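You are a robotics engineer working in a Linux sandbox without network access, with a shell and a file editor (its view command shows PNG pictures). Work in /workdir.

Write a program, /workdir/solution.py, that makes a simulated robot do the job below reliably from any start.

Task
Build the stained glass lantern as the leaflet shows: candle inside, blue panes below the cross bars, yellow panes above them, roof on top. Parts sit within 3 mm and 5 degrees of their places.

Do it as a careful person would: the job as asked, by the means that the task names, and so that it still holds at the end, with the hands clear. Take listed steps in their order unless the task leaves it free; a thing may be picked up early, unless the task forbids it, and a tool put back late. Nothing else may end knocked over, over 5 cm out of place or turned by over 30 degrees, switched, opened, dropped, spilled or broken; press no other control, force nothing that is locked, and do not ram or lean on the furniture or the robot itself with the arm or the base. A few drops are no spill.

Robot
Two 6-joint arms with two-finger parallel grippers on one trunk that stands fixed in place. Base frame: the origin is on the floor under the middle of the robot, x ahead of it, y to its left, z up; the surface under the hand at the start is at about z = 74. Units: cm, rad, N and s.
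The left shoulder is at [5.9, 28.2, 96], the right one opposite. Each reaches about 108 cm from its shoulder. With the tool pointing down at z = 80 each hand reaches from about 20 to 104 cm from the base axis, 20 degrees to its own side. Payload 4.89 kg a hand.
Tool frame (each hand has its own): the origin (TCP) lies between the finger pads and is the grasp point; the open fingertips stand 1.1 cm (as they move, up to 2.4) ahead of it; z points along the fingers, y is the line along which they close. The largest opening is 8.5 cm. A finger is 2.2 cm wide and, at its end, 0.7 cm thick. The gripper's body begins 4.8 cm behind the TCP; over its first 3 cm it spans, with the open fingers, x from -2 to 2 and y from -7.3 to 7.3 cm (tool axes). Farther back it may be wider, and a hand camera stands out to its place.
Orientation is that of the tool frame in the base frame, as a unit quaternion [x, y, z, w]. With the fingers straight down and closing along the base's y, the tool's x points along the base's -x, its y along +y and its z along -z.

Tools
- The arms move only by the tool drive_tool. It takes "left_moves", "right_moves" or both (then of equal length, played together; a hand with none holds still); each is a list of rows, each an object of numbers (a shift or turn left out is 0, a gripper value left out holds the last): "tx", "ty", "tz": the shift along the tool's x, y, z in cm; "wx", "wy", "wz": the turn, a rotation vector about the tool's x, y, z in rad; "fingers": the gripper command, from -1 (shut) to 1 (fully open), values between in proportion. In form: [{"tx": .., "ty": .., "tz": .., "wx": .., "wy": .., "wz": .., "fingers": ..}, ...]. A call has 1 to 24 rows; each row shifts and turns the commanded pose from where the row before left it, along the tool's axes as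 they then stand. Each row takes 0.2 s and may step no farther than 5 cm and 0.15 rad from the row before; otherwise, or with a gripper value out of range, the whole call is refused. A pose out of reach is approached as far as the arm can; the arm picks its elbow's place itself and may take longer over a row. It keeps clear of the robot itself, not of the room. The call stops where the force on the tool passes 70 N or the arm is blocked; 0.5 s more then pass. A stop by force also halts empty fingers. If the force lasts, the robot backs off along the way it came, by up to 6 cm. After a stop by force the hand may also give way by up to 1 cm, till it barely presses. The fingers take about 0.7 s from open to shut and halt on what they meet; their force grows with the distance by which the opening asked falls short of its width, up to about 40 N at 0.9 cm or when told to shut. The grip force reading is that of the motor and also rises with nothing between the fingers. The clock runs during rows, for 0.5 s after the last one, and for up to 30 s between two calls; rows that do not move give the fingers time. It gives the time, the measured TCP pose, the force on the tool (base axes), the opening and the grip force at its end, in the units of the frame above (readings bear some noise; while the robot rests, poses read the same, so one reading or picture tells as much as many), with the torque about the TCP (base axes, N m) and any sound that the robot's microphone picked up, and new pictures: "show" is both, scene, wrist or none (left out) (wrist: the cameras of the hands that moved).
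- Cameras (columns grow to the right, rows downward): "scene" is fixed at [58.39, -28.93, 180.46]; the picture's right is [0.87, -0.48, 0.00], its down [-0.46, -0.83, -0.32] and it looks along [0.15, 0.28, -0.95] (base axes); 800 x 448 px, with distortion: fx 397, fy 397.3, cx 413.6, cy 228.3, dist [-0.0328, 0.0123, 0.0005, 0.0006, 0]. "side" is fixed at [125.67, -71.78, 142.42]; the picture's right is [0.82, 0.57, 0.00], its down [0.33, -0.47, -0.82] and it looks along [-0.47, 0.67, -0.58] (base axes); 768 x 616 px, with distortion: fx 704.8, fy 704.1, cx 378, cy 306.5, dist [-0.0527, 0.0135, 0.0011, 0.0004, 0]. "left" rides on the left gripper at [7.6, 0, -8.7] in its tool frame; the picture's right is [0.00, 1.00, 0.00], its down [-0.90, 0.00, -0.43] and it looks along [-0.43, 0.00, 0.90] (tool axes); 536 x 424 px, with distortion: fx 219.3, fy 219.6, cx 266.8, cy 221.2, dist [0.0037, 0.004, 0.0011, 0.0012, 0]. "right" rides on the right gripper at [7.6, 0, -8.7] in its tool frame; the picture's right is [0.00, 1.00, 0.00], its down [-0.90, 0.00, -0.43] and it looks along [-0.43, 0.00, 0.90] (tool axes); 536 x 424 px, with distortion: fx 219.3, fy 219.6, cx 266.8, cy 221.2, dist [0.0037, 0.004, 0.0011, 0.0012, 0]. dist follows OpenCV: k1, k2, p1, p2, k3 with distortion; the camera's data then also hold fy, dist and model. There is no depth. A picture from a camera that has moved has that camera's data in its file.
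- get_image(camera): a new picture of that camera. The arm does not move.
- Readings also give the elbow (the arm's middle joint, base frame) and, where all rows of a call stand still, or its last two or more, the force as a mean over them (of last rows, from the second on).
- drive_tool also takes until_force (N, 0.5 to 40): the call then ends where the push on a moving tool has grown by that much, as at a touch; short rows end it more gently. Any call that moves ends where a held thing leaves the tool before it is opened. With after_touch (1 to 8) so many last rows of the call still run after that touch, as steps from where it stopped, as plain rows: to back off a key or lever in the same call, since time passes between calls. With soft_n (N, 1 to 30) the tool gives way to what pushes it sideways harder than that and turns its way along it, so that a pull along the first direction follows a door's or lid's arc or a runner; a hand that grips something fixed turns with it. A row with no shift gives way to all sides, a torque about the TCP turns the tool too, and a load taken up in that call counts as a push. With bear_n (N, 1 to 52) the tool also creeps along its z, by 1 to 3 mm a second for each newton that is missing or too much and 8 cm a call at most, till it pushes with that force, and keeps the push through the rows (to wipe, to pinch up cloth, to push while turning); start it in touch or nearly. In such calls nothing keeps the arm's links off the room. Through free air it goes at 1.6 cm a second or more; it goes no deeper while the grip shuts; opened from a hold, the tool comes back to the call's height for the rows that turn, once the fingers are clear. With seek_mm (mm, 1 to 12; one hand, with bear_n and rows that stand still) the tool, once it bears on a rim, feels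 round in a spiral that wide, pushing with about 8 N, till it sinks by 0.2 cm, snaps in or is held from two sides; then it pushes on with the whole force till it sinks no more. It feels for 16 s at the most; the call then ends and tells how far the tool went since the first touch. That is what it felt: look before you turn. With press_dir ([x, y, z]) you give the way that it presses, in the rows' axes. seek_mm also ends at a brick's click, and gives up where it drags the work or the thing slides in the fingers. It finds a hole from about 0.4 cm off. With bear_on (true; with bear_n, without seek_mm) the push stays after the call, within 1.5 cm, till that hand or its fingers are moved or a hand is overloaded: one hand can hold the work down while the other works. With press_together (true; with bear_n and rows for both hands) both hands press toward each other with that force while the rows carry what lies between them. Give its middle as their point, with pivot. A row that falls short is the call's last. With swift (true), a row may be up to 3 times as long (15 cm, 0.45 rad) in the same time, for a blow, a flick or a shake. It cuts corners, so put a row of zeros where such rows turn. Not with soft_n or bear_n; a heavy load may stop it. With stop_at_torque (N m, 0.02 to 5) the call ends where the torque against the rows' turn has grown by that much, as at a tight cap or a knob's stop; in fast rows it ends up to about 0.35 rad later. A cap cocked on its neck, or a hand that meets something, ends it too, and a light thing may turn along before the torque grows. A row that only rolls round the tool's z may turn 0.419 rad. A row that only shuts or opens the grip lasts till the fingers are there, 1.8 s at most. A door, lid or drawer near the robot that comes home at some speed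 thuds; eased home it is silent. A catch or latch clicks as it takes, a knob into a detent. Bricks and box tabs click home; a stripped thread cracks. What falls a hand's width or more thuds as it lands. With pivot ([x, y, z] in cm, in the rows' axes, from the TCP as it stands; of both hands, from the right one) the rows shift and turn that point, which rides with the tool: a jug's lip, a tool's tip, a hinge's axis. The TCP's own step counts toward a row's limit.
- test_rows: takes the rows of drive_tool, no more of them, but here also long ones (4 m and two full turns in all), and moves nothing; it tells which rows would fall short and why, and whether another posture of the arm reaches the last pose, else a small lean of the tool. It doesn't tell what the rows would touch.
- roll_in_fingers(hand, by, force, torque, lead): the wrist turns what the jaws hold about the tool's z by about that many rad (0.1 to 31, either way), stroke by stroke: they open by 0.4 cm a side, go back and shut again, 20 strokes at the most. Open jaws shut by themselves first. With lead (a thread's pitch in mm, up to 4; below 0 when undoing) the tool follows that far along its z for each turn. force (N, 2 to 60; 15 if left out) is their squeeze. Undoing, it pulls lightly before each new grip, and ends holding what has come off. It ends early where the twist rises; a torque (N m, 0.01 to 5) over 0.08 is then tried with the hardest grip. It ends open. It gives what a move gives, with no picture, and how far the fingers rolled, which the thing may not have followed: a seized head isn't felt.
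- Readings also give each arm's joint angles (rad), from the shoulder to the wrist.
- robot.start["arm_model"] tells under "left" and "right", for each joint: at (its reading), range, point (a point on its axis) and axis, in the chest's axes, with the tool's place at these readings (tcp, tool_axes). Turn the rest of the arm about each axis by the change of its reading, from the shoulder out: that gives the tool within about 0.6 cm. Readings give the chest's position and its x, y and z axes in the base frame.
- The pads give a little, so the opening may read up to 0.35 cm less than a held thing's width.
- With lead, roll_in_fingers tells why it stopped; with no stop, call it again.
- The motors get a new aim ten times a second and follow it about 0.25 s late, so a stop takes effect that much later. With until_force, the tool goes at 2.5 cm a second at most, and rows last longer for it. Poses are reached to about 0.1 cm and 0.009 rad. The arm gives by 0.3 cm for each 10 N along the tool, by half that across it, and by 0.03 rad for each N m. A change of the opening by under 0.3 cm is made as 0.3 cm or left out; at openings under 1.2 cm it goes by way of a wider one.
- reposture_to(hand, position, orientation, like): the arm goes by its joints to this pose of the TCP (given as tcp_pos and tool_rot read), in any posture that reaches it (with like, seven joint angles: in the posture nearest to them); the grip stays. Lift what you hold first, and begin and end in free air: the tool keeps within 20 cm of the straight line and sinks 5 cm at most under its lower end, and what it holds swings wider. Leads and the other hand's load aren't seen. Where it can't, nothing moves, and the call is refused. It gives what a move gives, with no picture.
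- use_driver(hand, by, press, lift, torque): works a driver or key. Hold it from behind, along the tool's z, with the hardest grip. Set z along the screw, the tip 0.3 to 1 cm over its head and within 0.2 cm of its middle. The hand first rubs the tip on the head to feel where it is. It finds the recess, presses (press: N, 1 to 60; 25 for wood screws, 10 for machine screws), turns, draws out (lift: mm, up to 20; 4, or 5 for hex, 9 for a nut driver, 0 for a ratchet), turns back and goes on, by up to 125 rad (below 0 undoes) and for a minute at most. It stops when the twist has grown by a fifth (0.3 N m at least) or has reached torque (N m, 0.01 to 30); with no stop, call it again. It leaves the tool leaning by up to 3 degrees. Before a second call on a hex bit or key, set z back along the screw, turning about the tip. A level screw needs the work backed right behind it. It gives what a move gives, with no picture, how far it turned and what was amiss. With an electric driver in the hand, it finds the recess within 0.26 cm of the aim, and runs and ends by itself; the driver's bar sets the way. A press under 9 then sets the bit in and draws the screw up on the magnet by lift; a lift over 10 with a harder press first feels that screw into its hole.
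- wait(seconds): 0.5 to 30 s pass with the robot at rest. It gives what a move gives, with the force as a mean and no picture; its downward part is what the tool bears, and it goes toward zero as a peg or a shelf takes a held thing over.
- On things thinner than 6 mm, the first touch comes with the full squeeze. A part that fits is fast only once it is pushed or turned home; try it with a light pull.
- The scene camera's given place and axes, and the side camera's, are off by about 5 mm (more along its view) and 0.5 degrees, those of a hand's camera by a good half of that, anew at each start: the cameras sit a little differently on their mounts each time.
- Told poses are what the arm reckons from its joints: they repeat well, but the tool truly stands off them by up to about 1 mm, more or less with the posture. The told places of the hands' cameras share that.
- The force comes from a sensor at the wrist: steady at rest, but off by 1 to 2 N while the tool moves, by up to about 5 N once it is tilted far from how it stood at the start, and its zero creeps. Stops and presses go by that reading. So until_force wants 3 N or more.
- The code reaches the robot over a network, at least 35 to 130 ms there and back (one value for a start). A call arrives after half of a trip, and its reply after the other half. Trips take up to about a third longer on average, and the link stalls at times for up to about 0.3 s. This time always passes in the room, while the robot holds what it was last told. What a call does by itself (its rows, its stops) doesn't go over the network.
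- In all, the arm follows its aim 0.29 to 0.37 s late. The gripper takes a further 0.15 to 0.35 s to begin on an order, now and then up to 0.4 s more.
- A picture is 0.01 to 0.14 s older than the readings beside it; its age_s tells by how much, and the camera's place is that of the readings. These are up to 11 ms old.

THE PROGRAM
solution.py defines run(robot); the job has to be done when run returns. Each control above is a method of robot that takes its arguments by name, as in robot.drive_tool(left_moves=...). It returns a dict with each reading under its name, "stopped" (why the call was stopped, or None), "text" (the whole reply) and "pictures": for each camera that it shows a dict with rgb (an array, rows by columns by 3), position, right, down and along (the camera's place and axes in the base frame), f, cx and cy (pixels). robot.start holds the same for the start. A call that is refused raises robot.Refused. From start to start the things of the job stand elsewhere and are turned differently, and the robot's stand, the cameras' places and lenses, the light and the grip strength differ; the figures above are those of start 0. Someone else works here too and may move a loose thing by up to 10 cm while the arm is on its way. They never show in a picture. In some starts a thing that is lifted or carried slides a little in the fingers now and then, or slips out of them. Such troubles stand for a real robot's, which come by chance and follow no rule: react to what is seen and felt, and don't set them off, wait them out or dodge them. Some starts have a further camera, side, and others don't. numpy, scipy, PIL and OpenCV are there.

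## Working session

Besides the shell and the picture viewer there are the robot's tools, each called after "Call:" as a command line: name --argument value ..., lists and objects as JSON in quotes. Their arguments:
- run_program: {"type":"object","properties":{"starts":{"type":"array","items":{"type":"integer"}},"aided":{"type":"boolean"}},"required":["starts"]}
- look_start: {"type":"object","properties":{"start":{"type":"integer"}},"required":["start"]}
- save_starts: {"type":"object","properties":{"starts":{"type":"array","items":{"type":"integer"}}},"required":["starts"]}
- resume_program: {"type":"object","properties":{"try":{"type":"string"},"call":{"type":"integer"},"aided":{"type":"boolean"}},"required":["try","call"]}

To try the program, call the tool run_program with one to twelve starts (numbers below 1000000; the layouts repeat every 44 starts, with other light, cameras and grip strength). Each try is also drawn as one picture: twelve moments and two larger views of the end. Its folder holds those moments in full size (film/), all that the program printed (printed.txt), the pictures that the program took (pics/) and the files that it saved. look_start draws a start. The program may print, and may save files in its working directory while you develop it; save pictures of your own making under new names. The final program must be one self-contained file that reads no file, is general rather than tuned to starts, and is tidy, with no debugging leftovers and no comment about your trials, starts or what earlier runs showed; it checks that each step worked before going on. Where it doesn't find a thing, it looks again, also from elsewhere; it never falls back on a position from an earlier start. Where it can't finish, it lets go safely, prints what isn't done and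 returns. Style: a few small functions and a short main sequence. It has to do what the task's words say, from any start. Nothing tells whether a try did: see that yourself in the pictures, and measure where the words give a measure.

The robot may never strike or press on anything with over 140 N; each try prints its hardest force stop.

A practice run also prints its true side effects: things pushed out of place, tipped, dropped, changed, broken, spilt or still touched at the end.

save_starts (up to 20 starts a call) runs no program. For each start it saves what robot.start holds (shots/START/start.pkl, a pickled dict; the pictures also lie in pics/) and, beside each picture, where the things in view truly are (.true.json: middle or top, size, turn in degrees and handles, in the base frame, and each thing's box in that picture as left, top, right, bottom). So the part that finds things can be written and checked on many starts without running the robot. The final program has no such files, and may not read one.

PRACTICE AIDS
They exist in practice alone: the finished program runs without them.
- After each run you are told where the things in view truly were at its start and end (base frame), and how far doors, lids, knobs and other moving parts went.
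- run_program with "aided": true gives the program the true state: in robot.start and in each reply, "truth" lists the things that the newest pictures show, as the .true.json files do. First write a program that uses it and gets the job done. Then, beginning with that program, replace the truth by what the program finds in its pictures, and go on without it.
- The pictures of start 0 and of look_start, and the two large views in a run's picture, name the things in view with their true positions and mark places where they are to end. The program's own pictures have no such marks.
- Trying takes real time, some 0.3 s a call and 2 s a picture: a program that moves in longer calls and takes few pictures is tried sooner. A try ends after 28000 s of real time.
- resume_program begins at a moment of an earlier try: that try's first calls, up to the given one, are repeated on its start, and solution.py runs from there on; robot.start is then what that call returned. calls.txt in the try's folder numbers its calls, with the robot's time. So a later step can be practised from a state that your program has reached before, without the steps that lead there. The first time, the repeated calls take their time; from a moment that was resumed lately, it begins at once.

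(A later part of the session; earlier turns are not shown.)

```bash
cd /workdir/dev; wc -l p*.py; cat p4_task.py
```

```text
   32 p0_head.py
  192 p1_shapes.py
  267 p2_vision.py
  209 p3_arm.py
  414 p4_task.py
  505 p5_build.py
 1619 total
# ---------------------------------------------------------------- what each part needs

Grip = namedtuple("Grip", "T width opening give cost")
Kind = namedtuple("Kind", "shape colour turn grips steady")
Seat = namedtuple("Seat", "name T entry")


def grips(width, slack, height, yaws, leans, shift=0, give=0.5, cost=0):
    """Grips with the pads' middle at a height on the part; `give` is how far they may stay off the floor."""
    return [Grip(flat(yaw=yaw) @ pointing(shift, 0, height, 0, lean) @ pose((0, 0, 0.9 - tips(width))), width,
                 min(OPEN, width + 2 * slack), give, cost + 2 * abs(lean))
            for yaw, lean in product(yaws, np.radians(leans))]


def turned(some, middle, turn):
    """The grips, turned about a point of the part."""
    return [grip._replace(T=pose(middle, turn) @ pose(np.negative(middle)) @ grip.T) for grip in some]


def round_grips(width, slack, heights):
    """Grips on a round part: from its top, from its side and from its bottom."""
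    return (grips(width, slack, heights[0], ALL_ROUND, LEANS + (-45, 45)) + grips(width, slack, heights[1], ALL_ROUND[::2], ON_SIDE)
            + grips(width, slack, heights[2], ALL_ROUND[::2], (-135, 135, 180)))


ALL_ROUND, FOUR_WAYS = np.arange(24) * np.pi / 12, np.arange(4) * QUARTER
ACROSS, ENDWISE = FOUR_WAYS[::2], FOUR_WAYS[1::2]
LEANS, ON_SIDE = (0, -12, 12, -24, 24), (-90, 90)
PANE_GRIPS = (grips(0.3, 0.75, 4.3, ACROSS, LEANS[:3]) + grips(0.3, 0.75, 4.9, ACROSS, LEANS + (-7, 7), cost=0.1)
              + grips(0.3, 0.75, 4.3, ACROSS, (0,), -0.4, cost=0.2) + grips(0.3, 0.75, 4.9, ACROSS, (0,), -0.5, cost=0.3)
              + grips(0.3, 0.75, 3.3, ACROSS, (-30, -35, -40, -45, -55, -90), -3.0)
              + [grip for height in (2.7, 1.6, 3.8) for grip in grips(6.9, 0.45, height, ENDWISE, (-90, 90, -120, 120, -145, 145), give=1.3, cost=1)]
              + turned(grips(5.4, 0.6, 2.7, ENDWISE, (-90, 90, -60, 60, -120, 120), give=1.3, cost=1), (0, 0, 2.7), (0, QUARTER, 0)))
POST_GRIPS = grips(1.4, 0.9, 11.8, FOUR_WAYS, (0,))
POST_GRIPS += [grip for height, leans in product((7.5, 5.5, 3.5, 9.5, 11.5, 1.5, 13.5), (ON_SIDE, (-65, 65, -115, 115)))
               for grip in grips(1.4, 0.65, height, FOUR_WAYS, leans, give=1.0, cost=abs(height - 7) / 4 + len(leans))]
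BAR_GRIPS = [grip for slack, shift in product((0.6, 0.3), (0, -0.7, 0.7, -1.8, 1.8))
             for grip in grips(0.9, slack, 1.0, ACROSS, LEANS[:3], shift, cost=abs(shift) + 1.2 - 2 * slack)]
BAR_GRIPS += [grip for slack, shift in product((0.6, 0.3), (0, -0.5, 0.5, -0.9, 0.9))
              for grip in grips(6.9, slack, 1.0, ENDWISE, LEANS[:3], shift, cost=4 + abs(shift) - 2 * slack)]
BAR_GRIPS += [grip for roll, shift in product((-QUARTER, QUARTER), (-2.2, 2.2, 0))
              for grip in turned(grips(1.0, 0.5, 1.0, ACROSS, LEANS[:3], shift, cost=5), (0, 0, 0.5), (roll, 0, 0))]
KINDS = {
    "foot": Kind(FOOT, DARK, QUARTER, [
        grip._replace(T=flat(yaw=side) @ flat(y=3.17) @ grip.T) for side in FOUR_WAYS for yaw in ACROSS for lean in (0, -18, 18, -32, 32)
        for grip in grips(2.85, 0.68, 3.62 + abs(lean) / 70, [yaw], [lean], shift=-0.5 * np.sign(lean))], True),
    "sleeve": Kind(SLEEVE, BRASS, 0, round_grips(4.0, 0.9, (2.15, 0.6, 0.65)), True),
    "candle": Kind(CANDLE, WHITE, 0, round_grips(3.4, 0.7, (4.05, 1.3, 1.0)), True),
    "post": Kind(POST, STEEL, QUARTER, POST_GRIPS, False),
    "blue pane": Kind(PANES[BLUE], BLUE, np.pi, PANE_GRIPS, False),
    "yellow pane": Kind(PANES[YELLOW], YELLOW, np.pi, PANE_GRIPS, False),
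    "cross bar": Kind(BAR, GREY, np.pi, BAR_GRIPS, True),
    "roof": Kind(ROOF, COPPER, QUARTER, grips(2.2, 1.0, 5.5, ALL_ROUND, LEANS + (-40, 40)), True),
}
LEAFLET = ([Seat("sleeve", flat(z=2.6), 3.2)], [Seat("candle", flat(z=3.0), 5.4)],
           [Seat("post", flat(x, y, 0.8), 3.2) for x, y in CORNERS],
           *[[Seat(name, flat(x, y, z, yaw), 15.8) for x, y, yaw in SIDES]
             for name, z in (("blue pane", 3.2), ("cross bar", 8.6), ("yellow pane", 9.6))],
           [Seat("roof", flat(z=14.8), 15.8)])
LEVEL = np.array([1, 1, 0, 0, 0, 0.1])
MOUNT = np.array([0.25, 0.25, 0.35, 0.005, 0.005, 0.005])
SEEN, BORNE_OUT = 0.15, 0.3
REACH = 82.5
TRIES = (((-0.3, 0.5), 0.09, [(0, 0), (0.2, 0), (-0.2, 0)]),  # how the hand is turned to be measured, the doubt in slides, nudges
         ((0.4, 0.6), 0.04, [(0, 0), (0, 0.2), (0, -0.2), (0.45, 0), (-0.45, 0)]),
         ((-0.4, -0.2), 0, [(0, 0), (0.2, 0.2), (-0.2, -0.2), (0.2, -0.2), (-0.2, 0.2), (0.45, 0), (-0.45, 0)]))


class Bench:
    """The table as the cameras have shown it, and the two arms that work on it."""

    def __init__(self, robot):
        self.things, self.racks, self.lantern, self.missed, self.failed = [], [], [], [], []
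        self.surveys, self.sure = 0, False
        self.left, self.right = Arm(robot, "left", self.things), Arm(robot, "right", self.things)
        self.left.other, self.right.other = self.right, self.left

    @property
    def foot(self):
        return self.lantern[0]

    @property
    def frame(self):
        return [thing for thing in self.lantern if thing.name in ("foot", "post")]

    @property
    def trays(self):
        return [rack[0] for rack in self.racks]

    @property
    def held(self):
        return [arm.held for arm in (self.left, self.right) if arm.held]

    def group(self, thing):
        """The thing and all that moves with it."""
        return next((group for group in (self.lantern, *self.racks) if thing in group), [thing])

    def is_alone(self, thing):
        return thing.name in KINDS and thing not in self.held and not any(thing in group for group in (self.lantern, *self.racks))

    def lacking(self, name):
        return sum(seat.name == name for step in LEAFLET for seat in step) - sum(thing.name == name for thing in self.things)

    def miss(self, thing):
        self.missed.append(Thing(thing.name, thing.shape, thing.T))
        raise Lost(f"the {thing.name} is not where it was")

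    def add(self, name, T, shape=None):
        self.things.append(Thing(name, shape or KINDS[name].shape, T))
        return self.things[-1]

    def loose(self, name):
        return [thing for thing in self.things if thing.name == name and thing not in self.lantern]

    def floor(self, x, y):
        points = np.stack(np.broadcast_arrays(x, y, TABLE), -1)
        return TABLE + FLOOR * np.any([(abs(carry(inv(t.T), points)[..., :2]) < (10.3, 14)).all(-1) for t in self.trays], axis=0)

    def shafts(self, name):
        """Poses of a part on its ways into the lantern."""
        return np.array([self.foot.T @ seat.T @ flat(z=z) for step in LEAFLET for seat in step if seat.name == name
                         for z in np.arange(0, seat.entry - seat.T[2, 3], 0.3)])

    def has_room(self, part):
        """Whether the part could really be there."""
        entering = norm(part.shape.middles(self.shafts(part.name)) - part.middle, axis=1).min() < 0.4 and abs(part.T[2, 2]) > 0.98
        return entering or (part.bottom > TABLE - 0.4 and all(part.gap(thing, 0) > -0.4 for thing in self.things))

    def area(self, step, front=14, back=20, sides=23):
        """A grid of points on the table and the trays, out to these distances from the trays' middles."""
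        right, left = (tray.T[:2, 3] for tray in self.trays)
        x, y = (a.ravel() for a in np.meshgrid(np.arange(min(left[0], right[0]) - front, left[0] + back, step),
                                               np.arange(right[1] - sides, left[1] + sides, step)))
        return np.c_[x, y, self.floor(x, y)]

    def park(self, arm):
        side = 1 if arm is self.left else -1
        tray = self.trays[side > 0].T[:3, 3]
        goal = pointing(tray[0] - 22, tray[1] + (18 if side > 0 else -4), TABLE + 26)
        if norm(arm.T[:3, 3] - goal[:3, 3]) > 1:
            arm.travel(goal)

    @contextmanager
    def imagining(self, things):
        self.things += things
        try:
            yield
        finally:
            del self.things[len(self.things) - len(things):]


# ---------------------------------------------------------------- finding the parts

def overview(bench):
    """Pictures of the whole table from above everything on it, each time from other places."""
    left, right, views = bench.left, bench.right, []
    dx, dy, turn = ((0, 0, 0), (-3, 4, 0.3), (-1, -4, -0.25))[bench.surveys % 3]
    for arm, x, y, yaw, lean, wanted in (
            (right, 75, -42, 0, 0, 1), (right, 86, -44, 0.5, -0.26, 1),
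            (left, 75, 16, 0, 0, 1), (left, 86, 14, 0, -0.26, 1), (left, 80, 0, 0, -0.26, 1), (left, 62, 26, 0, 0, 0),
            (right, 88, -26, 0, -0.26, 1), (right, 75, -26, 0, 0, 1), (right, 75, -8, 0, 0, 1), (right, 86, -8, 0, -0.26, 1),
            (right, 66, -36, 0, 0, 0)):
        arm.travel(pointing(x + dx, y + dy, TABLE + 28.5, yaw + turn, lean), OPEN)
        if wanted:
            views.append(arm.look())
            views[-1].hands += [Thing(part.name, part.shape, part.T) for part in bench.held]
    for arm in (left, right):
        arm.wood = np.median([view.table_tint()[:2] for view in views if view.arm is arm], axis=0)
    bench.surveys += 1
    return views


def close_look(arm, point, distance, yaw, slant=0):
    """A picture of a point from about this distance, with the hand turned so and leaning as its reach needs."""
    outward = unit((point - arm.base) * (1, 1, 0))
    for farther, lean, turn in sorted(product((0, 4, 8, 12), (0, 0.2, 0.4, 0.6), (1, 0.6, 0.2)), key=lambda c: c[0] / 15 + c[1] - c[2]):
        T = pose(turn=lean * np.cross(outward, (0, 0, 1))) @ pointing(yaw=yaw * turn, lean=-slant)
        T[:3, 3] = point - T[:3, :3] @ (CAMERA + (distance + farther) * unit(np.array([-0.2 - slant, 0, 1])))
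        if arm.room(T, None if arm.held else OPEN, loaded=True) > 1.5:
            arm.travel(T, OPEN)
            return arm.look()
    raise Setback(f"the {arm.side} camera cannot get a close view")


def sweep(bench, name, views, count):
    """Looks all over the table for upright parts of a kind that are not known yet, and adds them."""
    kind, search, points = KINDS[name], Search(views, bench.things), bench.area(0.6)
    tint = np.mean([search.tinted(kind.colour, points + (0, 0, h * kind.shape.middle[2])) for h in (0.6, 1.1, 1.6)], axis=0)
    places = points[np.argsort(-tint)[:min(2500, (tint > 0.1).sum())]]
    yaws = np.arange(0, kind.turn or 0.01, 0.72 / norm(kind.shape.half[:2]))
    found = search.best(kind.shape, flat(*places.T[..., None], yaws).reshape(-1, 4, 4), 0.6, 2 * count + 2) if count > 0 else []
    added, missed = [], [thing.middle for thing in bench.missed if thing.name == name]
    for rating, T in sorted(found, key=lambda match: any(norm(carry(match[1], kind.shape.middle) - m) < 1.5 for m in missed) - match[0]):
        core = carry(T, (kind.shape.points + kind.shape.middle) / 2)
        if len(added) < count and rating > SEEN and all(t.shape.distance(carry(inv(t.T), core)).min() > -0.1 for t in bench.things):
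            added.append(bench.add(name, T))
            locate(bench, added[-1], views)
    DBG.note("sweep", name, np.array([r for r, _ in sorted(found, key=lambda m: -m[0])][:count + 2]), [t.middle for t in added])  #D
    return added


def tumbled(bench, kind, search, points, count):
    """Random poses in which a part might have come to rest, with its middle on points that show its colour."""
    random, rests = np.random.default_rng(bench.surveys), Rotation.create_group("O")
    places, turns = (random.choice(options, count, p=weights / weights.sum()) for options, weights in (
        (points, search.tinted(kind.colour, points) ** 3 * np.exp((TABLE - points[:, 2]) / 3) + 1e-9),
        (pose(turn=rests.as_rotvec()), (abs(rests.as_matrix()[:, 2]) @ kind.shape.half + 1) ** -2)))
    tilts = random.normal(0, min(1, 3 / kind.shape.radius), (count, 3)) * random.choice((0.05, 0.25, 0.6), (count, 1))
    return flat(*places.T, random.uniform(0, 2 * np.pi, count)) @ pose(turn=tilts) @ turns @ pose(-kind.shape.middle)


def climb(bench, shape, search, poses):
    """Where ever smaller random steps in all six directions lead from the best of these poses: (ratings, poses)."""
    random, corners = np.random.default_rng(bench.surveys), np.vstack(shape.corners)

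    def rated(poses, blur):
        for some in np.array_split(poses, 1 + len(poses) // 10000):
            x, y, z = np.moveaxis(some[:, :3, :3] @ corners[::1 + len(corners) // 24].T + some[:, :3, 3:], 1, 0)
            some[:, 2, 3] += (bench.floor(x, y) - 0.1 - z).max(1).clip(0)
        return search.rate(shape, poses, blur, 80)

    rating = rated(poses, 2.5)
    for keep, step in ((500, 0.6), (300, 0.5), (200, 0.4), (120, 0.3), (80, 0.25), (60, 0.2), (60, 0.15), (60, 0.1), (60, 0.07)):
        best = np.argsort(-rating)[:20000]
        poses = poses[best[peaks(rating[best], shape.marks(poses[best]), keep, 0.4 + step)]]
        shifts, turns = random.normal(0, step, (2, 30 * len(poses), 3)) * (np.arange(30 * len(poses)) % 30 > 0)[:, None]
        poses = poses.repeat(30, 0) @ pose(shape.middle + shifts * shape.half.clip(1) ** 0.25, turns / shape.levers) @ pose(-shape.middle)
        rating = rated(poses, 0.6 + 3 * step).reshape(-1, 30)
        poses, rating = poses[30 * np.arange(len(rating)) + rating.argmax(1)], rating.max(1)
    return rating, poses


def lies(bench, name, views, points, count, apart):
    """Poses at any tilt that the pictures suggest for a part about these points, the best first."""
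    kind = KINDS[name]
    search = Search(views, [thing for thing in bench.things if name in (thing.name, "cross bar")])
    rating, poses = climb(bench, kind.shape, search, np.vstack([tumbled(bench, kind, search, points, count), bench.shafts(name)]))
    return [T for T in poses[peaks(rating, kind.shape.marks(poses), 16, apart)] if bench.has_room(Thing(name, kind.shape, T))]


def examine(bench, name, T):
    """Looks closely, from several sides, at what may be a fallen part; adds it if it is one."""
    part = Thing(name, KINDS[name].shape, T)
    arm, shape = bench.left if part.middle[1] > bench.trays[1].middle[1] - 4 else bench.right, part.shape
    bench.park(arm.other)
    with bench.imagining([part]):
        views = [close_look(arm, part.middle, 14 + shape.radius / 2, yaw, slant) for yaw, slant in ((-1.4, 0.25), (0, 0.25), (0, 0), (1.4, 0.25))]

    def choose(poses, doubt=0.0):
        changes = [T @ inv(part.T) for T in poses if bench.has_room(Thing(name, shape, T))]
        return best_fit([part], changes, np.r_[[0.3] * 3, 0.3 / shape.levers], part.T @ pose(shape.middle), [part], views, bench.things, doubt)

    choose(lies(bench, name, views, part.middle + np.random.default_rng(0).normal(0, 0.7 + shape.radius / 10, (3000, 3)), 80000, 0.5))
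    body = pose(shape.corners[0].mean(0))
    rolls = [body @ pose(turn=(angle, 0, 0)) @ inv(body) for angle in FOUR_WAYS]
    for _ in range(3):
        choose(part.T @ np.array(rolls[1:] + [pose(axis * step) for axis, step in product(np.eye(3), (-0.9, -0.45, -0.2, 0.2, 0.45, 0.9))]))
    part.T = part.T @ rolls[2 * (part.T[2, 2] < -0.1)]
    score = choose([part.T @ rolls[2]], 0.01)
    DBG.note(" examine", name, "s %.2f" % score, part.middle, "tilt %.0f" % np.degrees(np.arccos(part.T[2, 2])), DBG.error(part))  #D
    DBG.shot("examine " + name, views, [part], bench)  #D
    if score > BORNE_OUT:
        bench.things.append(part)


def find_fallen(bench, views, known):
    """Examines the parts that have turned up in new places, then looks at any tilt for those still lacking."""
    for part in list(filter(bench.is_alone, bench.things)):
        if known and all(norm(part.middle - thing.middle) > 0.5 or thing.T[2, 2] < 0.99 for thing in known):
            bench.things.remove(part)
            examine(bench, part.name, part.T)
    points = (bench.area(0.6, 16, 24)[:, None] + np.arange(0.3, 9, 0.6)[:, None] * (0, 0, 1)).reshape(-1, 3)
    for name in KINDS:
        for T in lies(bench, name, views, points, 300000, 3)[:5] if bench.lacking(name) > 0 else []:
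            if bench.lacking(name):
                examine(bench, name, T)


def find_trays(bench, views):
    """The trays are pale oblongs on the darker table; the roof may cover a corner of one."""
    search, found = Search(views, bench.lantern), []
    ground = np.array(list(product(np.arange(50, 115.0), np.arange(-85, 55.0), [TABLE + FLOOR])))
    plan = np.maximum(search.tinted(PLY, ground), search.tinted(COPPER, ground)).reshape(65, 140)
    x, y, yaw = (a.ravel() for a in np.meshgrid(np.arange(66, 96, 1.2), np.arange(-62, 30, 1.2), np.arange(-0.42, 0.43, 0.07)))
    poses = flat(x, y, TABLE, yaw)
    inside, outside = (map_coordinates(plan, (poses[:, :2, :2] @ TRAY.edges[::4, :2].T * size + poses[:, :2, 3:] - ground[0, :2, None])
                                       .swapaxes(0, 1), order=1).mean(1) for size in (0.88, 1.14))
    contrast = inside - outside
    for _ in range(2):
        T = poses[contrast.argmax()]
        near = around(T, T[:, 3], np.arange(-1.6, 1.7, 0.4), np.arange(-0.08, 0.09, 0.02))
        rating = search.rate(TRAY, near, 1.5)
        DBG.note("tray", round(rating.max(), 2), round(contrast.max(), 2), near[rating.argmax()][:2, 3])  #D
        if rating.max() < SEEN / 2:
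            raise Setback("the two trays are not to be seen")
        found.append(near[rating.argmax()])
        contrast[norm(poses[:, :2, 3] - T[:2, 3], axis=1) < 24] = -1
    bench.things[:] = bench.lantern + bench.held
    bench.racks = [[bench.add("tray", T, TRAY)] for T in sorted(found, key=lambda T: T[1, 3])]
    right, left = (tray.T[:2, 3] for tray in bench.trays)
    for x, y, height in ((left[0] + 35, left[1] + 55, 19), (right[0] + 14, right[1] - 56, 16), (left[0] + 58, left[1] - 10, 35)):
        bench.add("surroundings", flat(x, y, TABLE), Shape(box(30, 30, 0, height, edges=""), step=3))


def find_racked(bench, views):
    """The holders on each tray, and the posts or panes that stand in them."""
    search = Search(views, bench.things)
    for rack, slots, yaw, holder, names in ((bench.racks[0], POST_SLOTS, 0, POST_HOLDER, ["post"]),
                                            (bench.racks[1], PANE_SLOTS, QUARTER, PANE_HOLDER, ["blue pane", "yellow pane"])):
        slots = [rack[0].T @ flat(x, y, FLOOR, yaw) for x, y in slots]
        rack += [bench.add("holder", slot, holder) for slot in slots]
        changes = around(np.eye(4), rack[0].middle, np.arange(-1.2, 1.3, 0.2), np.arange(-3, 4) * 0.015)
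        ratings = np.array([[search.rate(KINDS[name].shape, changes @ slot, 1) for name in names] for slot in slots])
        best = ratings.max(1).sum(0).argmax()
        DBG.note("slots", ratings[..., best].T)  #D
        for slot, rating in sorted(zip(slots, ratings[..., best]), key=lambda pair: -pair[1].max()):
            if rating.max() > 0.7 * SEEN and bench.lacking(names[rating.argmax()]):
                rack.append(bench.add(names[rating.argmax()], slot))
        best_fit(rack, changes[best, None], 0.3 * LEVEL, rack[0].T, rack, views, bench.things)


def calibrate(bench, arm, views, group):
    """Finds how the camera really sits on its hand, from views of a group of things at different turns."""
    views, before, results = [view for view in views if view.arm is arm], group[0].T, []
    for offset in np.vstack([np.zeros(3), np.diag((0.4, 0.4, 0.6)), -np.diag((0.4, 0.4, 0.6))]):
        shift(group, before @ inv(group[0].T))
        for view in views:
            view.T = view.told @ pose(offset)
        fit(group, views, [Play(views, MOUNT), Play(group, 0.5 * LEVEL, group[0].T)], bench.things, (6, 5, 4, 3, 2, 1.5, 1.5))
        results.append((min(support(group, [view], bench.things) for view in views[-3:]), inv(views[0].told) @ views[0].T, group[0].T))
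    score, mount, after = max(results, key=lambda result: result[0])
    DBG.note("mount", arm.side, mount[:3, 3], turn_of(mount), np.array([r[0] for r in results]))  #D
    if score < BORNE_OUT:
        raise Lost(f"the {arm.side} camera's views do not agree")
    shift(group, after @ inv(group[0].T))
    arm.mount, arm.calibrated = mount, True
    for view in views:
        view.T = view.told @ mount


def shift(things, change):
    for thing in things:
        thing.T = change @ thing.T


def locate(bench, thing, views, reach=1.5):
    """Measures anew where a thing stands, with all that moves with it; tells whether it is still about there."""
    group, eye = bench.group(thing), views[0].T[:3, 3]
    search = Search(views, [t for t in bench.things if t not in group and t.name != "surroundings"
                            and norm(t.middle - eye) < norm(thing.middle - eye) + 0.5])
    size = norm(group[0].shape.half[:2])
    turns = np.arange(-3, 3.1) * 0.25 / size if KINDS[thing.name].turn or thing.T[2, 2] < 0.9 else [0]
    changes = around(np.eye(4), thing.middle, np.arange(-reach, reach + 0.01, 0.15), turns)
    moves = np.c_[changes[:, :2] @ np.r_[thing.middle, 1] - thing.middle[:2], changes[:, 1, 0] * size]
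    rating = sum(search.rate(t.shape, changes @ t.T, 1.2) for t in group if t.name in KINDS) * (1 - 0.1 * norm(moves, axis=1))
    before = thing.T  #D
    score = best_fit(group, changes[peaks(rating, moves, 4, 0.35)], 0.2 * LEVEL, flat(*thing.middle), group, views, bench.things)
    own = support(bench.frame if group is bench.lantern else [thing], views, bench.things)
    DBG.note("  locate", thing.name, "s %.2f %.2f" % (score, own), "at", thing.middle, "moved", (inv(before) @ thing.T)[:3, 3], "%.3f" % turn_of(thing.T @ inv(before))[2], DBG.error(thing))  #D
    DBG.shot("locate " + thing.name, views, [thing], bench)  #D
    return own > BORNE_OUT


def search_foot(bench, views):
    """Puts the lantern where the pictures show a foot."""
    built = bench.lantern
    bench.things[:] = [thing for thing in bench.things if thing not in built]
    for found in sweep(bench, "foot", views, 1):
        bench.things.remove(found)
        built += [found][len(built):]
        shift(built, max((found.T @ flat(yaw=yaw) @ inv(bench.foot.T) for yaw in FOUR_WAYS), key=lambda T: T[0, 0]))
    bench.things += built


def foot_views(bench):
    """Close views of the foot from three sides, which have to agree on its place."""
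    views = []
    for yaw in (-1.2, 0, 1.2):
        views.append(close_look(bench.right, bench.foot.middle, 18, yaw))
        locate(bench, bench.foot, views[-1:])
    if not bench.right.calibrated:
        calibrate(bench, bench.right, views, bench.lantern)
    if not locate(bench, bench.foot, views, 0.6):
        bench.miss(bench.foot)
    return views


def survey(bench):
    """Finds all that is on the table; the first time, also how the cameras sit."""
    known = [thing for thing in bench.things if thing.name in KINDS and all(norm(thing.middle - lost.middle) > 0.1 for lost in bench.missed)]
    for arm in (bench.left, bench.right)[:2 * len(bench.racks)]:
        bench.park(arm)
    views = overview(bench)
    find_trays(bench, views)
    sweep(bench, "roof", views, bench.lacking("roof"))
    find_racked(bench, views)
    if not bench.left.calibrated:
        views += [close_look(bench.left, carry(bench.trays[1].T, np.array([x, -4, 1])), 24, yaw) for x, yaw in ((2, -1.2), (-4, 0), (0, 1.0))]
        bench.park(bench.left)
        calibrate(bench, bench.left, views, bench.racks[1])
    if len(bench.lantern) < 4 or not locate(bench, bench.foot, views):
        search_foot(bench, views)
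    if not bench.lantern:
        raise Lost("the foot is not to be seen")
    close = foot_views(bench)
    for view in views:
        view.T = view.told @ view.arm.mount
    views += close
    fit(bench.racks[0], views, [Play(bench.racks[0], 0.3 * LEVEL, bench.trays[0].T)], bench.things)
    for name in ("sleeve", "candle", "post", "blue pane", "yellow pane", "cross bar"):
        sweep(bench, name, views, bench.lacking(name))
    DBG.shot("survey", views, [t for t in bench.things if t.name != "surroundings"], bench)  #D
    find_fallen(bench, views, known)
    bench.sure = True
```

```bash
cd /workdir/dev; cat p5_build.py
```

```text
# ---------------------------------------------------------------- taking, passing and setting down

def hover(part, grip):
    """How far above its grip the hand stands when the fingers are just over the part."""
    return part.top - Thing("hand", gripper(grip.width), part.T @ grip.T).bottom + 1.5


def present_grip(arm):
    return Grip(inv(arm.hold), arm.width, max(1.3, arm.width + 1), 0, 0)


def takes(bench, arm, part):
    """The grips by which the arm can take the part as it lies, the best first."""
    def drawbacks(grip):
        T = part.T @ grip.T
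        return grip.cost + 0.2 * abs(split(T)[5]) + 5 * abs(T[2, 1]) + 3 * sum(norm(T - tried) < 0.7 for tried in bench.failed)

    lowest, fallen = min(part.bottom + 0.2, part.top - 0.3), part.T[2, 2] < 0.999
    for grip in sorted(KINDS[part.name].grips, key=drawbacks):
        T = part.T @ grip.T
        if abs(T[2, 1]) < 0.7 and T[2, 2] < -0.55:
            lack = max(0, *[lowest - arm.hand(T, opening).bottom for opening in (grip.width, grip.opening)])
            for lift, opening in list(product((lack, lack + 0.35), (grip.opening, grip.width + 0.6)))[:1 + 3 * fallen]:
                if lift <= grip.give:
                    varied = grip._replace(T=inv(part.T) @ backed(T, lift), opening=opening)
                    if arm.fits(part.T @ varied.T, opening, hover(part, varied), [part]):
                        yield varied
                        break


def shut(arm, grip):
    """Shuts the fingers; opens them again unless they find the grip's width."""
    arm.grip(0)
    found = -min(0.35, grip.width / 2) < arm.opening - grip.width < 0.15
    if not found:
        arm.grip(grip.opening)
    return found


def grasp(bench, arm, part, wanted):
    """Shuts the fingers on the part by a wanted grip, after a look from right above it."""
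    for _ in range(3):
        grip = next(filter(wanted, takes(bench, arm, part)), None)
        if not grip:
            raise Setback(f"the {arm.side} hand cannot take the {part.name}")
        arm.travel(backed(part.T @ grip.T, hover(part, grip)), grip.opening)
        expected = part.T
        if not locate(bench, part, [arm.look()]):
            bench.miss(part)
        if norm(part.T - expected) < 0.5 and arm.fits(part.T @ grip.T, grip.opening, 0, [part], 0):
            break
    goal = part.T @ grip.T
    arm.settle(backed(goal, hover(part, grip) - 0.7), np.zeros(3), (grip.opening - grip.width) / 8)
    if arm.lower([(backed(goal, 0.8), 0.5), (goal, 0.25)], 6) < 0.25 and shut(arm, grip):
        return grip
    bench.failed.append(goal)
    arm.move(backed(goal, hover(part, grip)), 1)
    raise Setback(f"the {arm.side} hand missed the {part.name}")


def take_hold(arm, part, grip):
    """The pads square the part up; along them it stays where it was."""
    hold = inv(grip.T)
    hold[[0, 2], 3] = (inv(arm.T) @ part.T)[[0, 2], 3]
    arm.held, arm.hold, arm.width = part, hold, arm.opening


def pick(bench, arm, part, wanted):
    grip = grasp(bench, arm, part, wanted)
    bench.group(part).remove(part)
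    take_hold(arm, part, grip)
    arm.follow(between(arm.aim, raised(arm.aim, 3.2), 0.8))


def release(arm, rise):
    arm.held = None
    arm.grip(max(1.3, arm.width + 1))
    arm.follow(between(arm.aim, raised(arm.aim, 1), 0.5) + between(raised(arm.aim, 1), raised(arm.aim, rise), 2))


def drawn_back(T, distance=8):
    return T @ pose((0, 0, -distance))


def meeting(bench, part, left, right):
    """A pose in the air at which both hands can hold the part, by the left's and the right's grip, or None."""
    across, up = unit(right.T[:3, 2] - left.T[:3, 2]), -unit(right.T[:3, 2] + left.T[:3, 2])
    between_hands = np.eye(4)
    between_hands[:3, :3] = np.cross(across, up), across, up
    between_hands = between_hands @ pose(-(left.T + right.T)[:3, 3] / 2)
    for z, y, x, yaw in product((11, 16, 21, 26), (18, 12, 24, 6), (-5, -10, 0), (0, -0.35, 0.35)):
        T = flat(bench.trays[1].T[0, 3] + x, bench.foot.T[1, 3] + y, TABLE + z, yaw) @ between_hands
        if (all(arm.joints(drawn_back(T @ grip.T, back))[0] > 2 and arm.room(drawn_back(T @ grip.T, back), grip.opening, [arm.other, part]) > 1.6
                for back in (0, 8) for arm, grip in ((bench.right, right), (bench.left, left)))
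                and all(thing is part or Thing("load", part.shape, T).gap(thing) > 1.6 for thing in bench.things)):
            return T


def relay(bench, part, giver, given, wanted, count, solved):
    """So many hand-overs [(pose, grip)] that lead from this hand and grip to a wanted grip, or none."""
    taker, holding, problem = giver.other, giver.hand(given.T, given.opening), (giver, given.T.tobytes(), count)

    def ways():
        for taken in sorted(KINDS[part.name].grips, key=lambda grip: grip.cost):
            if (abs(taken.T[:3, 2] @ given.T[:3, 2]) < 0.85 and (count > 1 or taken.T[2, 2] < -0.85)
                    and holding.gap(taker.hand(taken.T, taken.opening)) > 0.35):
                onward = relay(bench, part, taker, taken, wanted, count - 1, solved) if count > 1 else []
                if onward or (count == 1 and wanted(taken)):
                    place = meeting(bench, part, *(given, taken)[::1 if taker is bench.right else -1])
                    if place is not None:
                        yield [(place, taken), *onward]

    if problem not in solved:
        solved[problem] = next(ways(), [])
    return solved[problem]


def hand_over(bench, giver, place, grip):
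    taker, part = giver.other, giver.held
    if giver.room(place @ inv(giver.hold), loaded=True) < 1.5:
        bench.park(taker)
    giver.travel(place @ inv(giver.hold))
    goal = part.T @ grip.T
    taker.travel(drawn_back(goal), grip.opening)
    DBG.note(" hand over", part.name, "to", taker.side, "at", part.middle, DBG.error(part))  #D
    DBG.shot("pass " + part.name, [taker.look()], [part], bench)  #D
    taker.move(drawn_back(goal, 5), 1)
    if not (taker.drive(between(taker.aim, goal, 0.4), until_force=6) and shut(taker, grip)):
        taker.move(drawn_back(goal), 1)
        raise Setback(f"the {taker.side} hand could not take the {part.name} over")
    take_hold(taker, part, grip)
    giver.held = None
    giver.grip(max(1.3, giver.width + 1))
    giver.move(drawn_back(giver.aim), 1)
    taker.check_hold()


def set_down(arm, spot):
    part, goal = arm.held, spot @ inv(arm.hold)
    arm.travel(raised(goal, 2))
    for _ in range(3):
        if arm.lower([(raised(goal, -0.4), 0.2)]) < 0.7:
            break
    part.T = spot
    release(arm, hover(part, present_grip(arm)))


def touching(arm, T, part):
    """The tool pose at which the hand, going down from this one, first meets the part."""
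    return next(T for T in between(T, raised(T, -9), 0.04) if arm.hand(T).gap(part) < 0)


def drag_out(bench, part):
    """Slides a part that no hand can take onto open ground, by pressing on it with the shut fingers."""
    def shifted(x, y, z=0.0):
        return Thing(part.name, part.shape, flat(x, y, z) @ part.T)

    def clearance(step):
        return min(map(shifted(*step, 0.25).gap, bench.things))

    bench.things.remove(part)
    least, arms = min(0, clearance((0, 0))) - 0.1, (bench.right, bench.left)
    for arm in arms:
        bench.park(arm)
    for length, heading in product((2, 4, 6, 8, 11, 14), ALL_ROUND):
        way = np.arange(length + 2.0)[:, None] * (np.cos(heading), np.sin(heading))
        if all(clearance(step) > least for step in way) and any(next(takes(bench, arm, shifted(*way[-2])), None) for arm in arms):
            for arm, yaw in product(arms, sorted(np.arange(-5, 6) * 0.3, key=abs)):
                arm.grip(0) if arm.opening > 1 else None
                top = touching(arm, pointing(*part.middle[:2], part.top + 3, yaw), part)
                if all(arm.fits(flat(*step) @ top, 0, 3) for step in way):
                    DBG.note(" nudge", part.name, part.middle, arm.side, way[-1])  #D
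                    with bench.imagining([part]):
                        arm.travel(raised(top, 2))
                    arm.lower([(raised(top, -0.6), 0.15)])
                    arm.drive([flat(*step, -0.15) @ arm.aim for step in way], until_force=15)
                    return arm.move(raised(arm.aim, 3), 1)


def spots(bench, part):
    """Free places to stand the part on, the handiest first."""
    room, near = Shape(box(*part.shape.half[:2] + 1.2, 0.3, 2 * part.shape.half[2])), (bench.foot.middle + bench.trays[1].middle) / 2
    for point in sorted(bench.area(1.5, 9, 14, 14), key=lambda p: norm(p - part.middle) / 2 + norm(p - near)):
        for yaw in np.arange(8) * np.pi / 4:
            probe = Thing(part.name, room, flat(*point, yaw))
            if all(thing is part or probe.gap(thing, 0.1) > 0.05 for thing in bench.things):
                yield Thing(part.name, part.shape, probe.T)


def restage(bench, parts, wanted, planned=()):
    """Stands one of the parts up where the right hand can take it by a wanted grip, even beside the planned things, if it can."""
    for part, arm in product(parts, (bench.right, bench.left)):
        bench.park(arm.other)
        grips = list(takes(bench, arm, part))

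        def serves(grip, spot):
            return arm.fits(spot.T @ grip.T, grip.opening, 5, [part], 0.1)

        with bench.imagining(list(planned)):
            spot = next((spot for spot in islice(spots(bench, part), 1500 * bool(grips))
                         if any(serves(grip, spot) for grip in grips) and any(map(wanted, takes(bench, bench.right, spot)))), None)
        if spot:
            DBG.note(" restage", part.name, part.middle, "by", arm.side, "to", spot.T[:3, 3], turn_of(spot.T)[2:])  #D
            pick(bench, arm, part, lambda grip: serves(grip, spot))
            set_down(arm, spot.T)
            bench.park(bench.left)
            return True


def put_away(bench, arm):
    """Stands what the hand holds on a free spot."""
    part, grip = arm.held, present_grip(arm)
    bench.park(arm.other)
    for spot in islice(spots(bench, part), 1500):
        if arm.fits(raised(spot.T @ grip.T, 0.6), grip.opening, 5) and any(takes(bench, bench.right, spot)):
            return set_down(arm, spot.T)
    raise Setback(f"there is no room to put the {part.name} down")


# ---------------------------------------------------------------- bringing the foot within reach

def slide(start, end):
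    """Upright poses a centimetre apart."""
    return [T @ DOWN for T in between(start @ DOWN, end @ DOWN, 1, 0.08)]


def foot_path(bench):
    """A way between the trays to the nearest place where the right hand can reach all round the lantern."""
    foot = bench.foot.T

    def clearance(T):
        return min(Thing("foot", PLATE, T).gap(tray) for tray in bench.trays)

    def length(a, b):
        return norm((b - a)[..., :2, 3], axis=-1) + 6 * norm((b - a)[..., :2, 0], axis=-1)

    poses = around(foot, foot[:, 3], np.arange(-24, 24.1, 1), np.arange(-6, 7) * 0.13)
    sites = poses[(norm(poses[:, :2, 3] - bench.right.base[:2], axis=1) < REACH - 1.5) & (poses[:, 0, 3] > bench.trays[0].T[0, 3] - 8)]
    least = min(0.4, clearance(foot) - 0.15)
    for site in islice((T for T in sites[np.argsort(length(foot, sites))] if clearance(T) > 0.8), 3):
        for via in poses[np.argsort(length(foot, poses) + length(poses, site) + 0.01 * length(foot, poses))][:4000]:
            if clearance(via) > least and all(clearance(T) > least for T in slide(foot, via) + slide(via, site)):
                return slide(foot, via) + slide(via, site)
    raise Setback("there is no way to bring the foot within reach")


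def clear_way(bench, path):
    """Moves the parts that lie in the foot's way or could not be taken beside the finished lantern."""
    planned = [Thing("site", PLATE, T) for T in path] + [Thing("site", TOWER, path[-1])]
    for part in [part for name, kind in KINDS.items() if kind.steady for part in bench.loose(name)]:
        def takeable():
            return any(next(takes(bench, arm, part), None) for arm in (bench.right, bench.left))

        with bench.imagining(planned):
            hemmed_in = part.gap(planned[-1], 7) < 7 and not takeable()
        if (hemmed_in and takeable()) or (len(path) > 1 and min(map(part.gap, planned)) < 0.6):
            restage(bench, [part], lambda grip: grip.cost < 1.5, planned)


def fetch_foot(bench):
    """Slides the foot nearer if the right arm could not build on it where it stands."""
    for _ in range(4):
        if norm(bench.foot.T[:2, 3] - bench.right.base[:2]) < REACH:
            return clear_way(bench, [bench.foot.T])
        path = foot_path(bench)
        clear_way(bench, path)
        for share, arm in product((1, 0.6, 0.3), (bench.right, bench.left)):
            way = path[:1 + int(share * len(path))]

            def reaches(grip):
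                return all(arm.fits(T @ grip.T, grip.opening, 5, [*bench.lantern, arm.other]) for T in way[::-3])

            bench.park(arm.other)
            if any(map(reaches, takes(bench, arm, bench.foot))):
                grasp(bench, arm, bench.foot, reaches)
                DBG.note(" drag", bench.foot.middle, "to", way[-1][:3, 3], "turn", turn_of(way[-1] @ inv(bench.foot.T))[2:], arm.side, len(way))  #D
                hold, arm.width = inv(bench.foot.T) @ arm.aim, arm.opening
                arm.drive([T @ hold for T in way], until_force=25)
                shift(bench.lantern, arm.T @ inv(hold) @ inv(bench.foot.T))
                shift(bench.lantern, flat(*bench.foot.T[:2, 3], TABLE, turn_of(bench.foot.T)[2]) @ inv(bench.foot.T))
                release(arm, 5)
                break
        bench.park(bench.left)
        foot_views(bench)
    raise Setback("the foot cannot be brought within reach")


# ---------------------------------------------------------------- fitting the parts

def landing(bench, seat, grip, errors=(0,), gaps=(0.08,)):
    """The part's pose on the foot, at a turn that lets the right hand lower it there by this grip, or None."""
    targets = [seat.T @ flat(yaw=yaw) for yaw in np.arange(0, 6.28, KINDS[seat.name].turn or np.pi / 6)]
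    for least, target in product(gaps, sorted(targets, key=lambda T: abs(split(bench.foot.T @ T @ grip.T)[5]))):
        if grip.T[2, 2] < -0.85 and all(
                bench.right.fits(bench.foot.T @ target @ grip.T @ pose((error, 0, 0)), max(1.3, grip.width + 1),
                                 seat.entry - seat.T[2, 3] + 1.5, [bench.left, *bench.loose(seat.name)], least) for error in errors):
            return target


def watch(bench, point, stations):
    """Brings the left camera to see the point about along the right hand's closing line, clear of that hand's stations."""
    left, right = bench.left, bench.right
    line, options = np.arctan2(*right.T[1::-1, 1]), []
    for bearing, rise, distance, roll in product(np.arange(0.6, 2.7, 0.2), (0.55, 0.75, 1.0), (20, 24, 29), (0, np.pi)):
        T = flat(*point, bearing + np.pi) @ pose(turn=(0, rise - QUARTER, 0)) @ DOWN @ pose(turn=(0, 0, np.pi - roll))
        T = T @ pose((0, 0, -distance), (0, 0.2, 0)) @ pose(-CAMERA)
        aside = np.arcsin(abs(np.sin(bearing - line)))
        options.append((aside + rise + distance / 20 + 0.3 * abs(bearing - 1.9) + 0.1 * roll, len(options), T))
    with bench.imagining([right.hand(T, OPEN / 2) for T in stations]):
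        goal = next((T for _, _, T in sorted(options) if left.room(T, OPEN) > 1.9), None)
    if goal is None:
        raise Setback("the left camera finds no place to watch from")
    left.travel(goal, OPEN)


def check_lantern(bench):
    """A picture from the right camera, by which the lantern's place is set right unless the roof hides it."""
    view = bench.right.look()
    if bench.right.held.name != "roof" and not locate(bench, bench.foot, [view], 0.6):
        bench.miss(bench.foot)
    return view


def side_view(bench):
    """A picture from the left camera, with the camera's pose set right by the lantern in it."""
    view = bench.left.look()
    changes = [view.T @ pose((x, y, 0)) @ inv(view.T) for x, y in ((0.25, 0), (-0.25, 0), (0, 0.25), (0, -0.25))]
    score = best_fit([view], changes, MOUNT * 0.6, None, bench.frame, [view], bench.things)
    DBG.note("  side s %.2f" % score, (inv(view.told @ view.arm.mount) @ view.T)[:3, 3])  #D
    return view if score > BORNE_OUT else bench.miss(bench.foot)


def measure(bench, doubt):
    """Measures the lantern and the part in the right hand against each other, from both cameras."""
    arm, part = bench.right, bench.right.held
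    views, pads, size = [check_lantern(bench), side_view(bench)], arm.T @ pose((0, 0, tips(arm.width) - 0.9)), part.shape.radius
    before = part.T  #D
    slides = np.array(list(product(np.arange(-7, 8) * 0.16, repeat=3)))
    changes = np.array([pads @ pose((x, 0, z), (0, turn / size, 0)) @ inv(pads) for x, z, turn in slides])
    rating = Search(views, []).rate(part.shape, changes @ part.T, 1) * (1 - 0.1 * norm(slides, axis=1))
    in_hand = np.array([0.06, 0.01, 0.06, 0.002, 0.04 / size, 0.002])
    score = best_fit([part], changes[peaks(rating, slides, 8, 0.3)], in_hand, pads, [part], views, bench.things, doubt)
    fit([*bench.frame, part], views, [Play(bench.lantern, 0.1 * LEVEL, flat(*bench.foot.middle)), Play([part], in_hand, pads),
                                      Play(views[:1], MOUNT / 10), Play(views[1:], MOUNT / 3)], bench.things, (1.5, 1.5))
    DBG.note("  measure", part.name, "s %.2f" % score, (inv(pads) @ part.T @ inv(before) @ pads)[:3, 3], turn_of(inv(pads) @ part.T @ inv(before) @ pads)[1:2], DBG.error(part), DBG.error(bench.foot))  #D
    DBG.shot("measure " + part.name, views, [*bench.frame, part], bench)  #D
    arm.hold = inv(arm.T) @ part.T
    if score < BORNE_OUT / 2:
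        raise Setback(f"the {part.name} is not to be seen in the hand")


def insert(bench, seat):
    """Lowers the part in the right hand into its seat, feeling for the way in, and lets go."""
    arm, part, depth = bench.right, bench.right.held, seat.entry - seat.T[2, 3]
    target = landing(bench, seat, present_grip(arm), gaps=(0.08, -0.15))
    if target is None:
        raise Setback(f"the {part.name} cannot be fitted as it is held")

    def tool(height, nudge=(0, 0), turn=0):
        return bench.foot.T @ target @ flat(z=height, yaw=turn) @ inv(arm.hold) @ pose((*nudge, 0))

    for facing, doubt, nudges in TRIES:
        twist = split(tool(0))[5]
        turns = np.linspace(np.clip(twist, *facing) - twist, 0, 4)
        turns *= all(arm.room(tool(depth + 1.5, turn=turn), without=[bench.left]) > 0.5 for turn in turns)
        stations = [tool(depth + 1.5, turn=turn) for turn in turns] + [tool(height) for height in (0, depth / 2, depth + 6)]
        if arm.room(stations[0]) < arm.room(stations[0], without=[bench.left]):
            bench.park(bench.left)
        arm.travel(stations[0])
        watch(bench, carry(bench.foot.T, np.array([*seat.T[:2, 3] / 2, max(5, seat.entry - 2)])), stations)
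        measure(bench, doubt)
        if abs(turns[0]) > 0.3:
            arm.move(tool(depth + 1.5), 1)
            check_lantern(bench)
        for nudge in nudges:
            arm.settle(tool(depth + 0.5, nudge), arm.hold[:3, 3], 0.06)
            for force in (4, 8, 16):
                height = arm.T[2, 3] - tool(0)[2, 3]
                legs = [(tool(h, nudge), step) for h, step in ((depth - 0.7, 0.15), (0.5, 0.5), (-0.9, 0.15)) if h < min(height, depth)]
                left = arm.lower(legs, force) - 0.9
                DBG.note("  lowered", part.name, "left %.2f of %.2f" % (left, depth), nudge, force, arm.force)  #D
                if left < 0.2 or (force > 4 and left > depth - 0.3):
                    break
            if left < min(1.3, 0.55 * depth):
                part.T = bench.foot.T @ target
                bench.lantern.append(part)
                return release(arm, hover(part, present_grip(arm)))
            arm.move(tool(depth + 0.9, nudge), 0.8)
    raise Setback(f"the {part.name} does not go in")


def press_home(bench):
    """Presses on the part just fitted with the fingertips, which tells whether it stands at its height."""
    arm, part = bench.right, bench.lantern[-1]
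    arm.grip(max(0, arm.width - 1.4))
    top = touching(arm, arm.aim, part)
    for force in (4, 10, 20):
        left = arm.lower([(raised(top, -0.9), 0.15)], force) - 0.9
        DBG.note("  pressed", part.name, "left %.2f" % left, force, arm.force, DBG.error(part))  #D
        if left < 0.15:
            break
    arm.move(raised(top, 1.5), 0.8)
    DBG.shot("seated " + part.name, [bench.left.look()], [part], bench)  #D
    DBG.note("  seated", part.name, DBG.error(part))  #D
    arm.move(raised(top, max(thing.top for thing in bench.lantern) - part.top + 3), 2)
    if abs(left) > 0.6:
        bench.lantern.remove(part)
        bench.miss(part)


def fetch(bench, seat):
    """Gets a part for the seat into the right hand, by a grip that can fit it: directly, or by way of the left hand."""
    def wanted(grip):
        return landing(bench, seat, grip, (0,) if KINDS[seat.name].steady else (-0.3, 0.3)) is not None

    parts = sorted(bench.loose(seat.name), key=lambda part: norm(part.middle - bench.right.base))
    parts = [part for part in parts if part in bench.held or part.gap(Thing("site", TOWER, bench.foot.T)) < 0.3] or parts
    if not parts:
        raise Lost(f"no {seat.name} is to be seen")
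    for _ in range(3):
        for part in parts * (not bench.held):
            if any(map(wanted, takes(bench, bench.right, part))):
                DBG.note("install", part.name, part.middle, "to", seat.T[:3, 3])  #D
                return pick(bench, bench.right, part, wanted)
        if bench.held or not KINDS[seat.name].steady or not restage(bench, parts, wanted):
            return pass_on(bench, parts, wanted)
    raise Setback(f"the {seat.name} cannot be brought within reach")


def pass_on(bench, parts, wanted):
    """Passes one of the parts from hand to hand until the right hand has it by a wanted grip."""
    solved = {}
    for (count, arm), part, _ in product(((1, bench.left), (2, bench.right), (3, bench.left)), parts, range(2)):
        def leads_on(grip):
            return relay(bench, part, arm, grip, wanted, count, solved)

        if not bench.held:
            bench.park(arm.other)
            if any(map(leads_on, takes(bench, arm, part))):
                DBG.note("install", part.name, part.middle, "by", arm.side, count)  #D
                pick(bench, arm, part, leads_on)
        steps = leads_on(present_grip(arm)) if arm.held is part else []
        for giver, (place, grip) in zip((arm, arm.other, arm), steps):
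            hand_over(bench, giver, place, grip)
        if steps:
            return
        if bench.is_alone(part) and not KINDS[part.name].steady:
            part.T = part.T @ pose(2 * part.shape.middle, (np.pi, 0, 0))  # posts and panes are alike at both ends
    for part in list(filter(bench.is_alone, parts))[:1]:
        drag_out(bench, part)
    raise Lost(f"no hand can bring a {parts[0].name}")


def install(bench, seat):
    for arm in (bench.left, bench.right):
        if arm.held and KINDS[arm.held.name].steady and inv(arm.hold)[2, 2] < -0.6:
            put_away(bench, arm)
    for part in bench.loose(seat.name):
        if part not in bench.held and norm(part.middle - carry(bench.foot.T @ seat.T, part.shape.middle)) < 0.3:
            return bench.lantern.append(part)
    if not bench.left.held:
        bench.park(bench.left)
    if len(bench.lantern) == 1:
        fetch_foot(bench)
    fetch(bench, seat)
    insert(bench, seat)
    press_home(bench)


def persist(bench, step, *details):
    """Tries a step several times; when something is lost or trouble recurs, the table is surveyed first."""
    for attempt in range(8):
        try:
            if not bench.sure:
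                survey(bench)
            return step(bench, *details)
        except (Setback, bench.left.robot.Refused) as setback:
            DBG.note("SETBACK", setback)  #D
            bench.sure, trouble = bench.sure and not isinstance(setback, Lost) and attempt % 2 == 0, setback
    raise Setback(trouble)


def clear_hands(bench):
    """Puts down what is held and takes both hands away from the work."""
    for arm in (bench.left, bench.right)[:2 * len(bench.racks)]:
        with suppress(Setback):
            if arm.held:
                put_away(bench, arm)
            bench.park(arm)


def run(robot):
    bench = Bench(robot)
    try:
        persist(bench, fetch_foot)
        for step in LEAFLET:
            for seat in sorted(step, key=lambda seat: -norm((bench.foot.T @ seat.T)[:3, 3] - bench.left.base)):
                persist(bench, install, seat)
        print("The lantern is built.")
    except Setback as trouble:
        undone = [seat.name for step in LEAFLET for seat in step][max(0, len(bench.lantern) - 1):]
        print(f"Stopped: {trouble}. Not fitted: {', '.join(undone)}.")
    clear_hands(bench)
```

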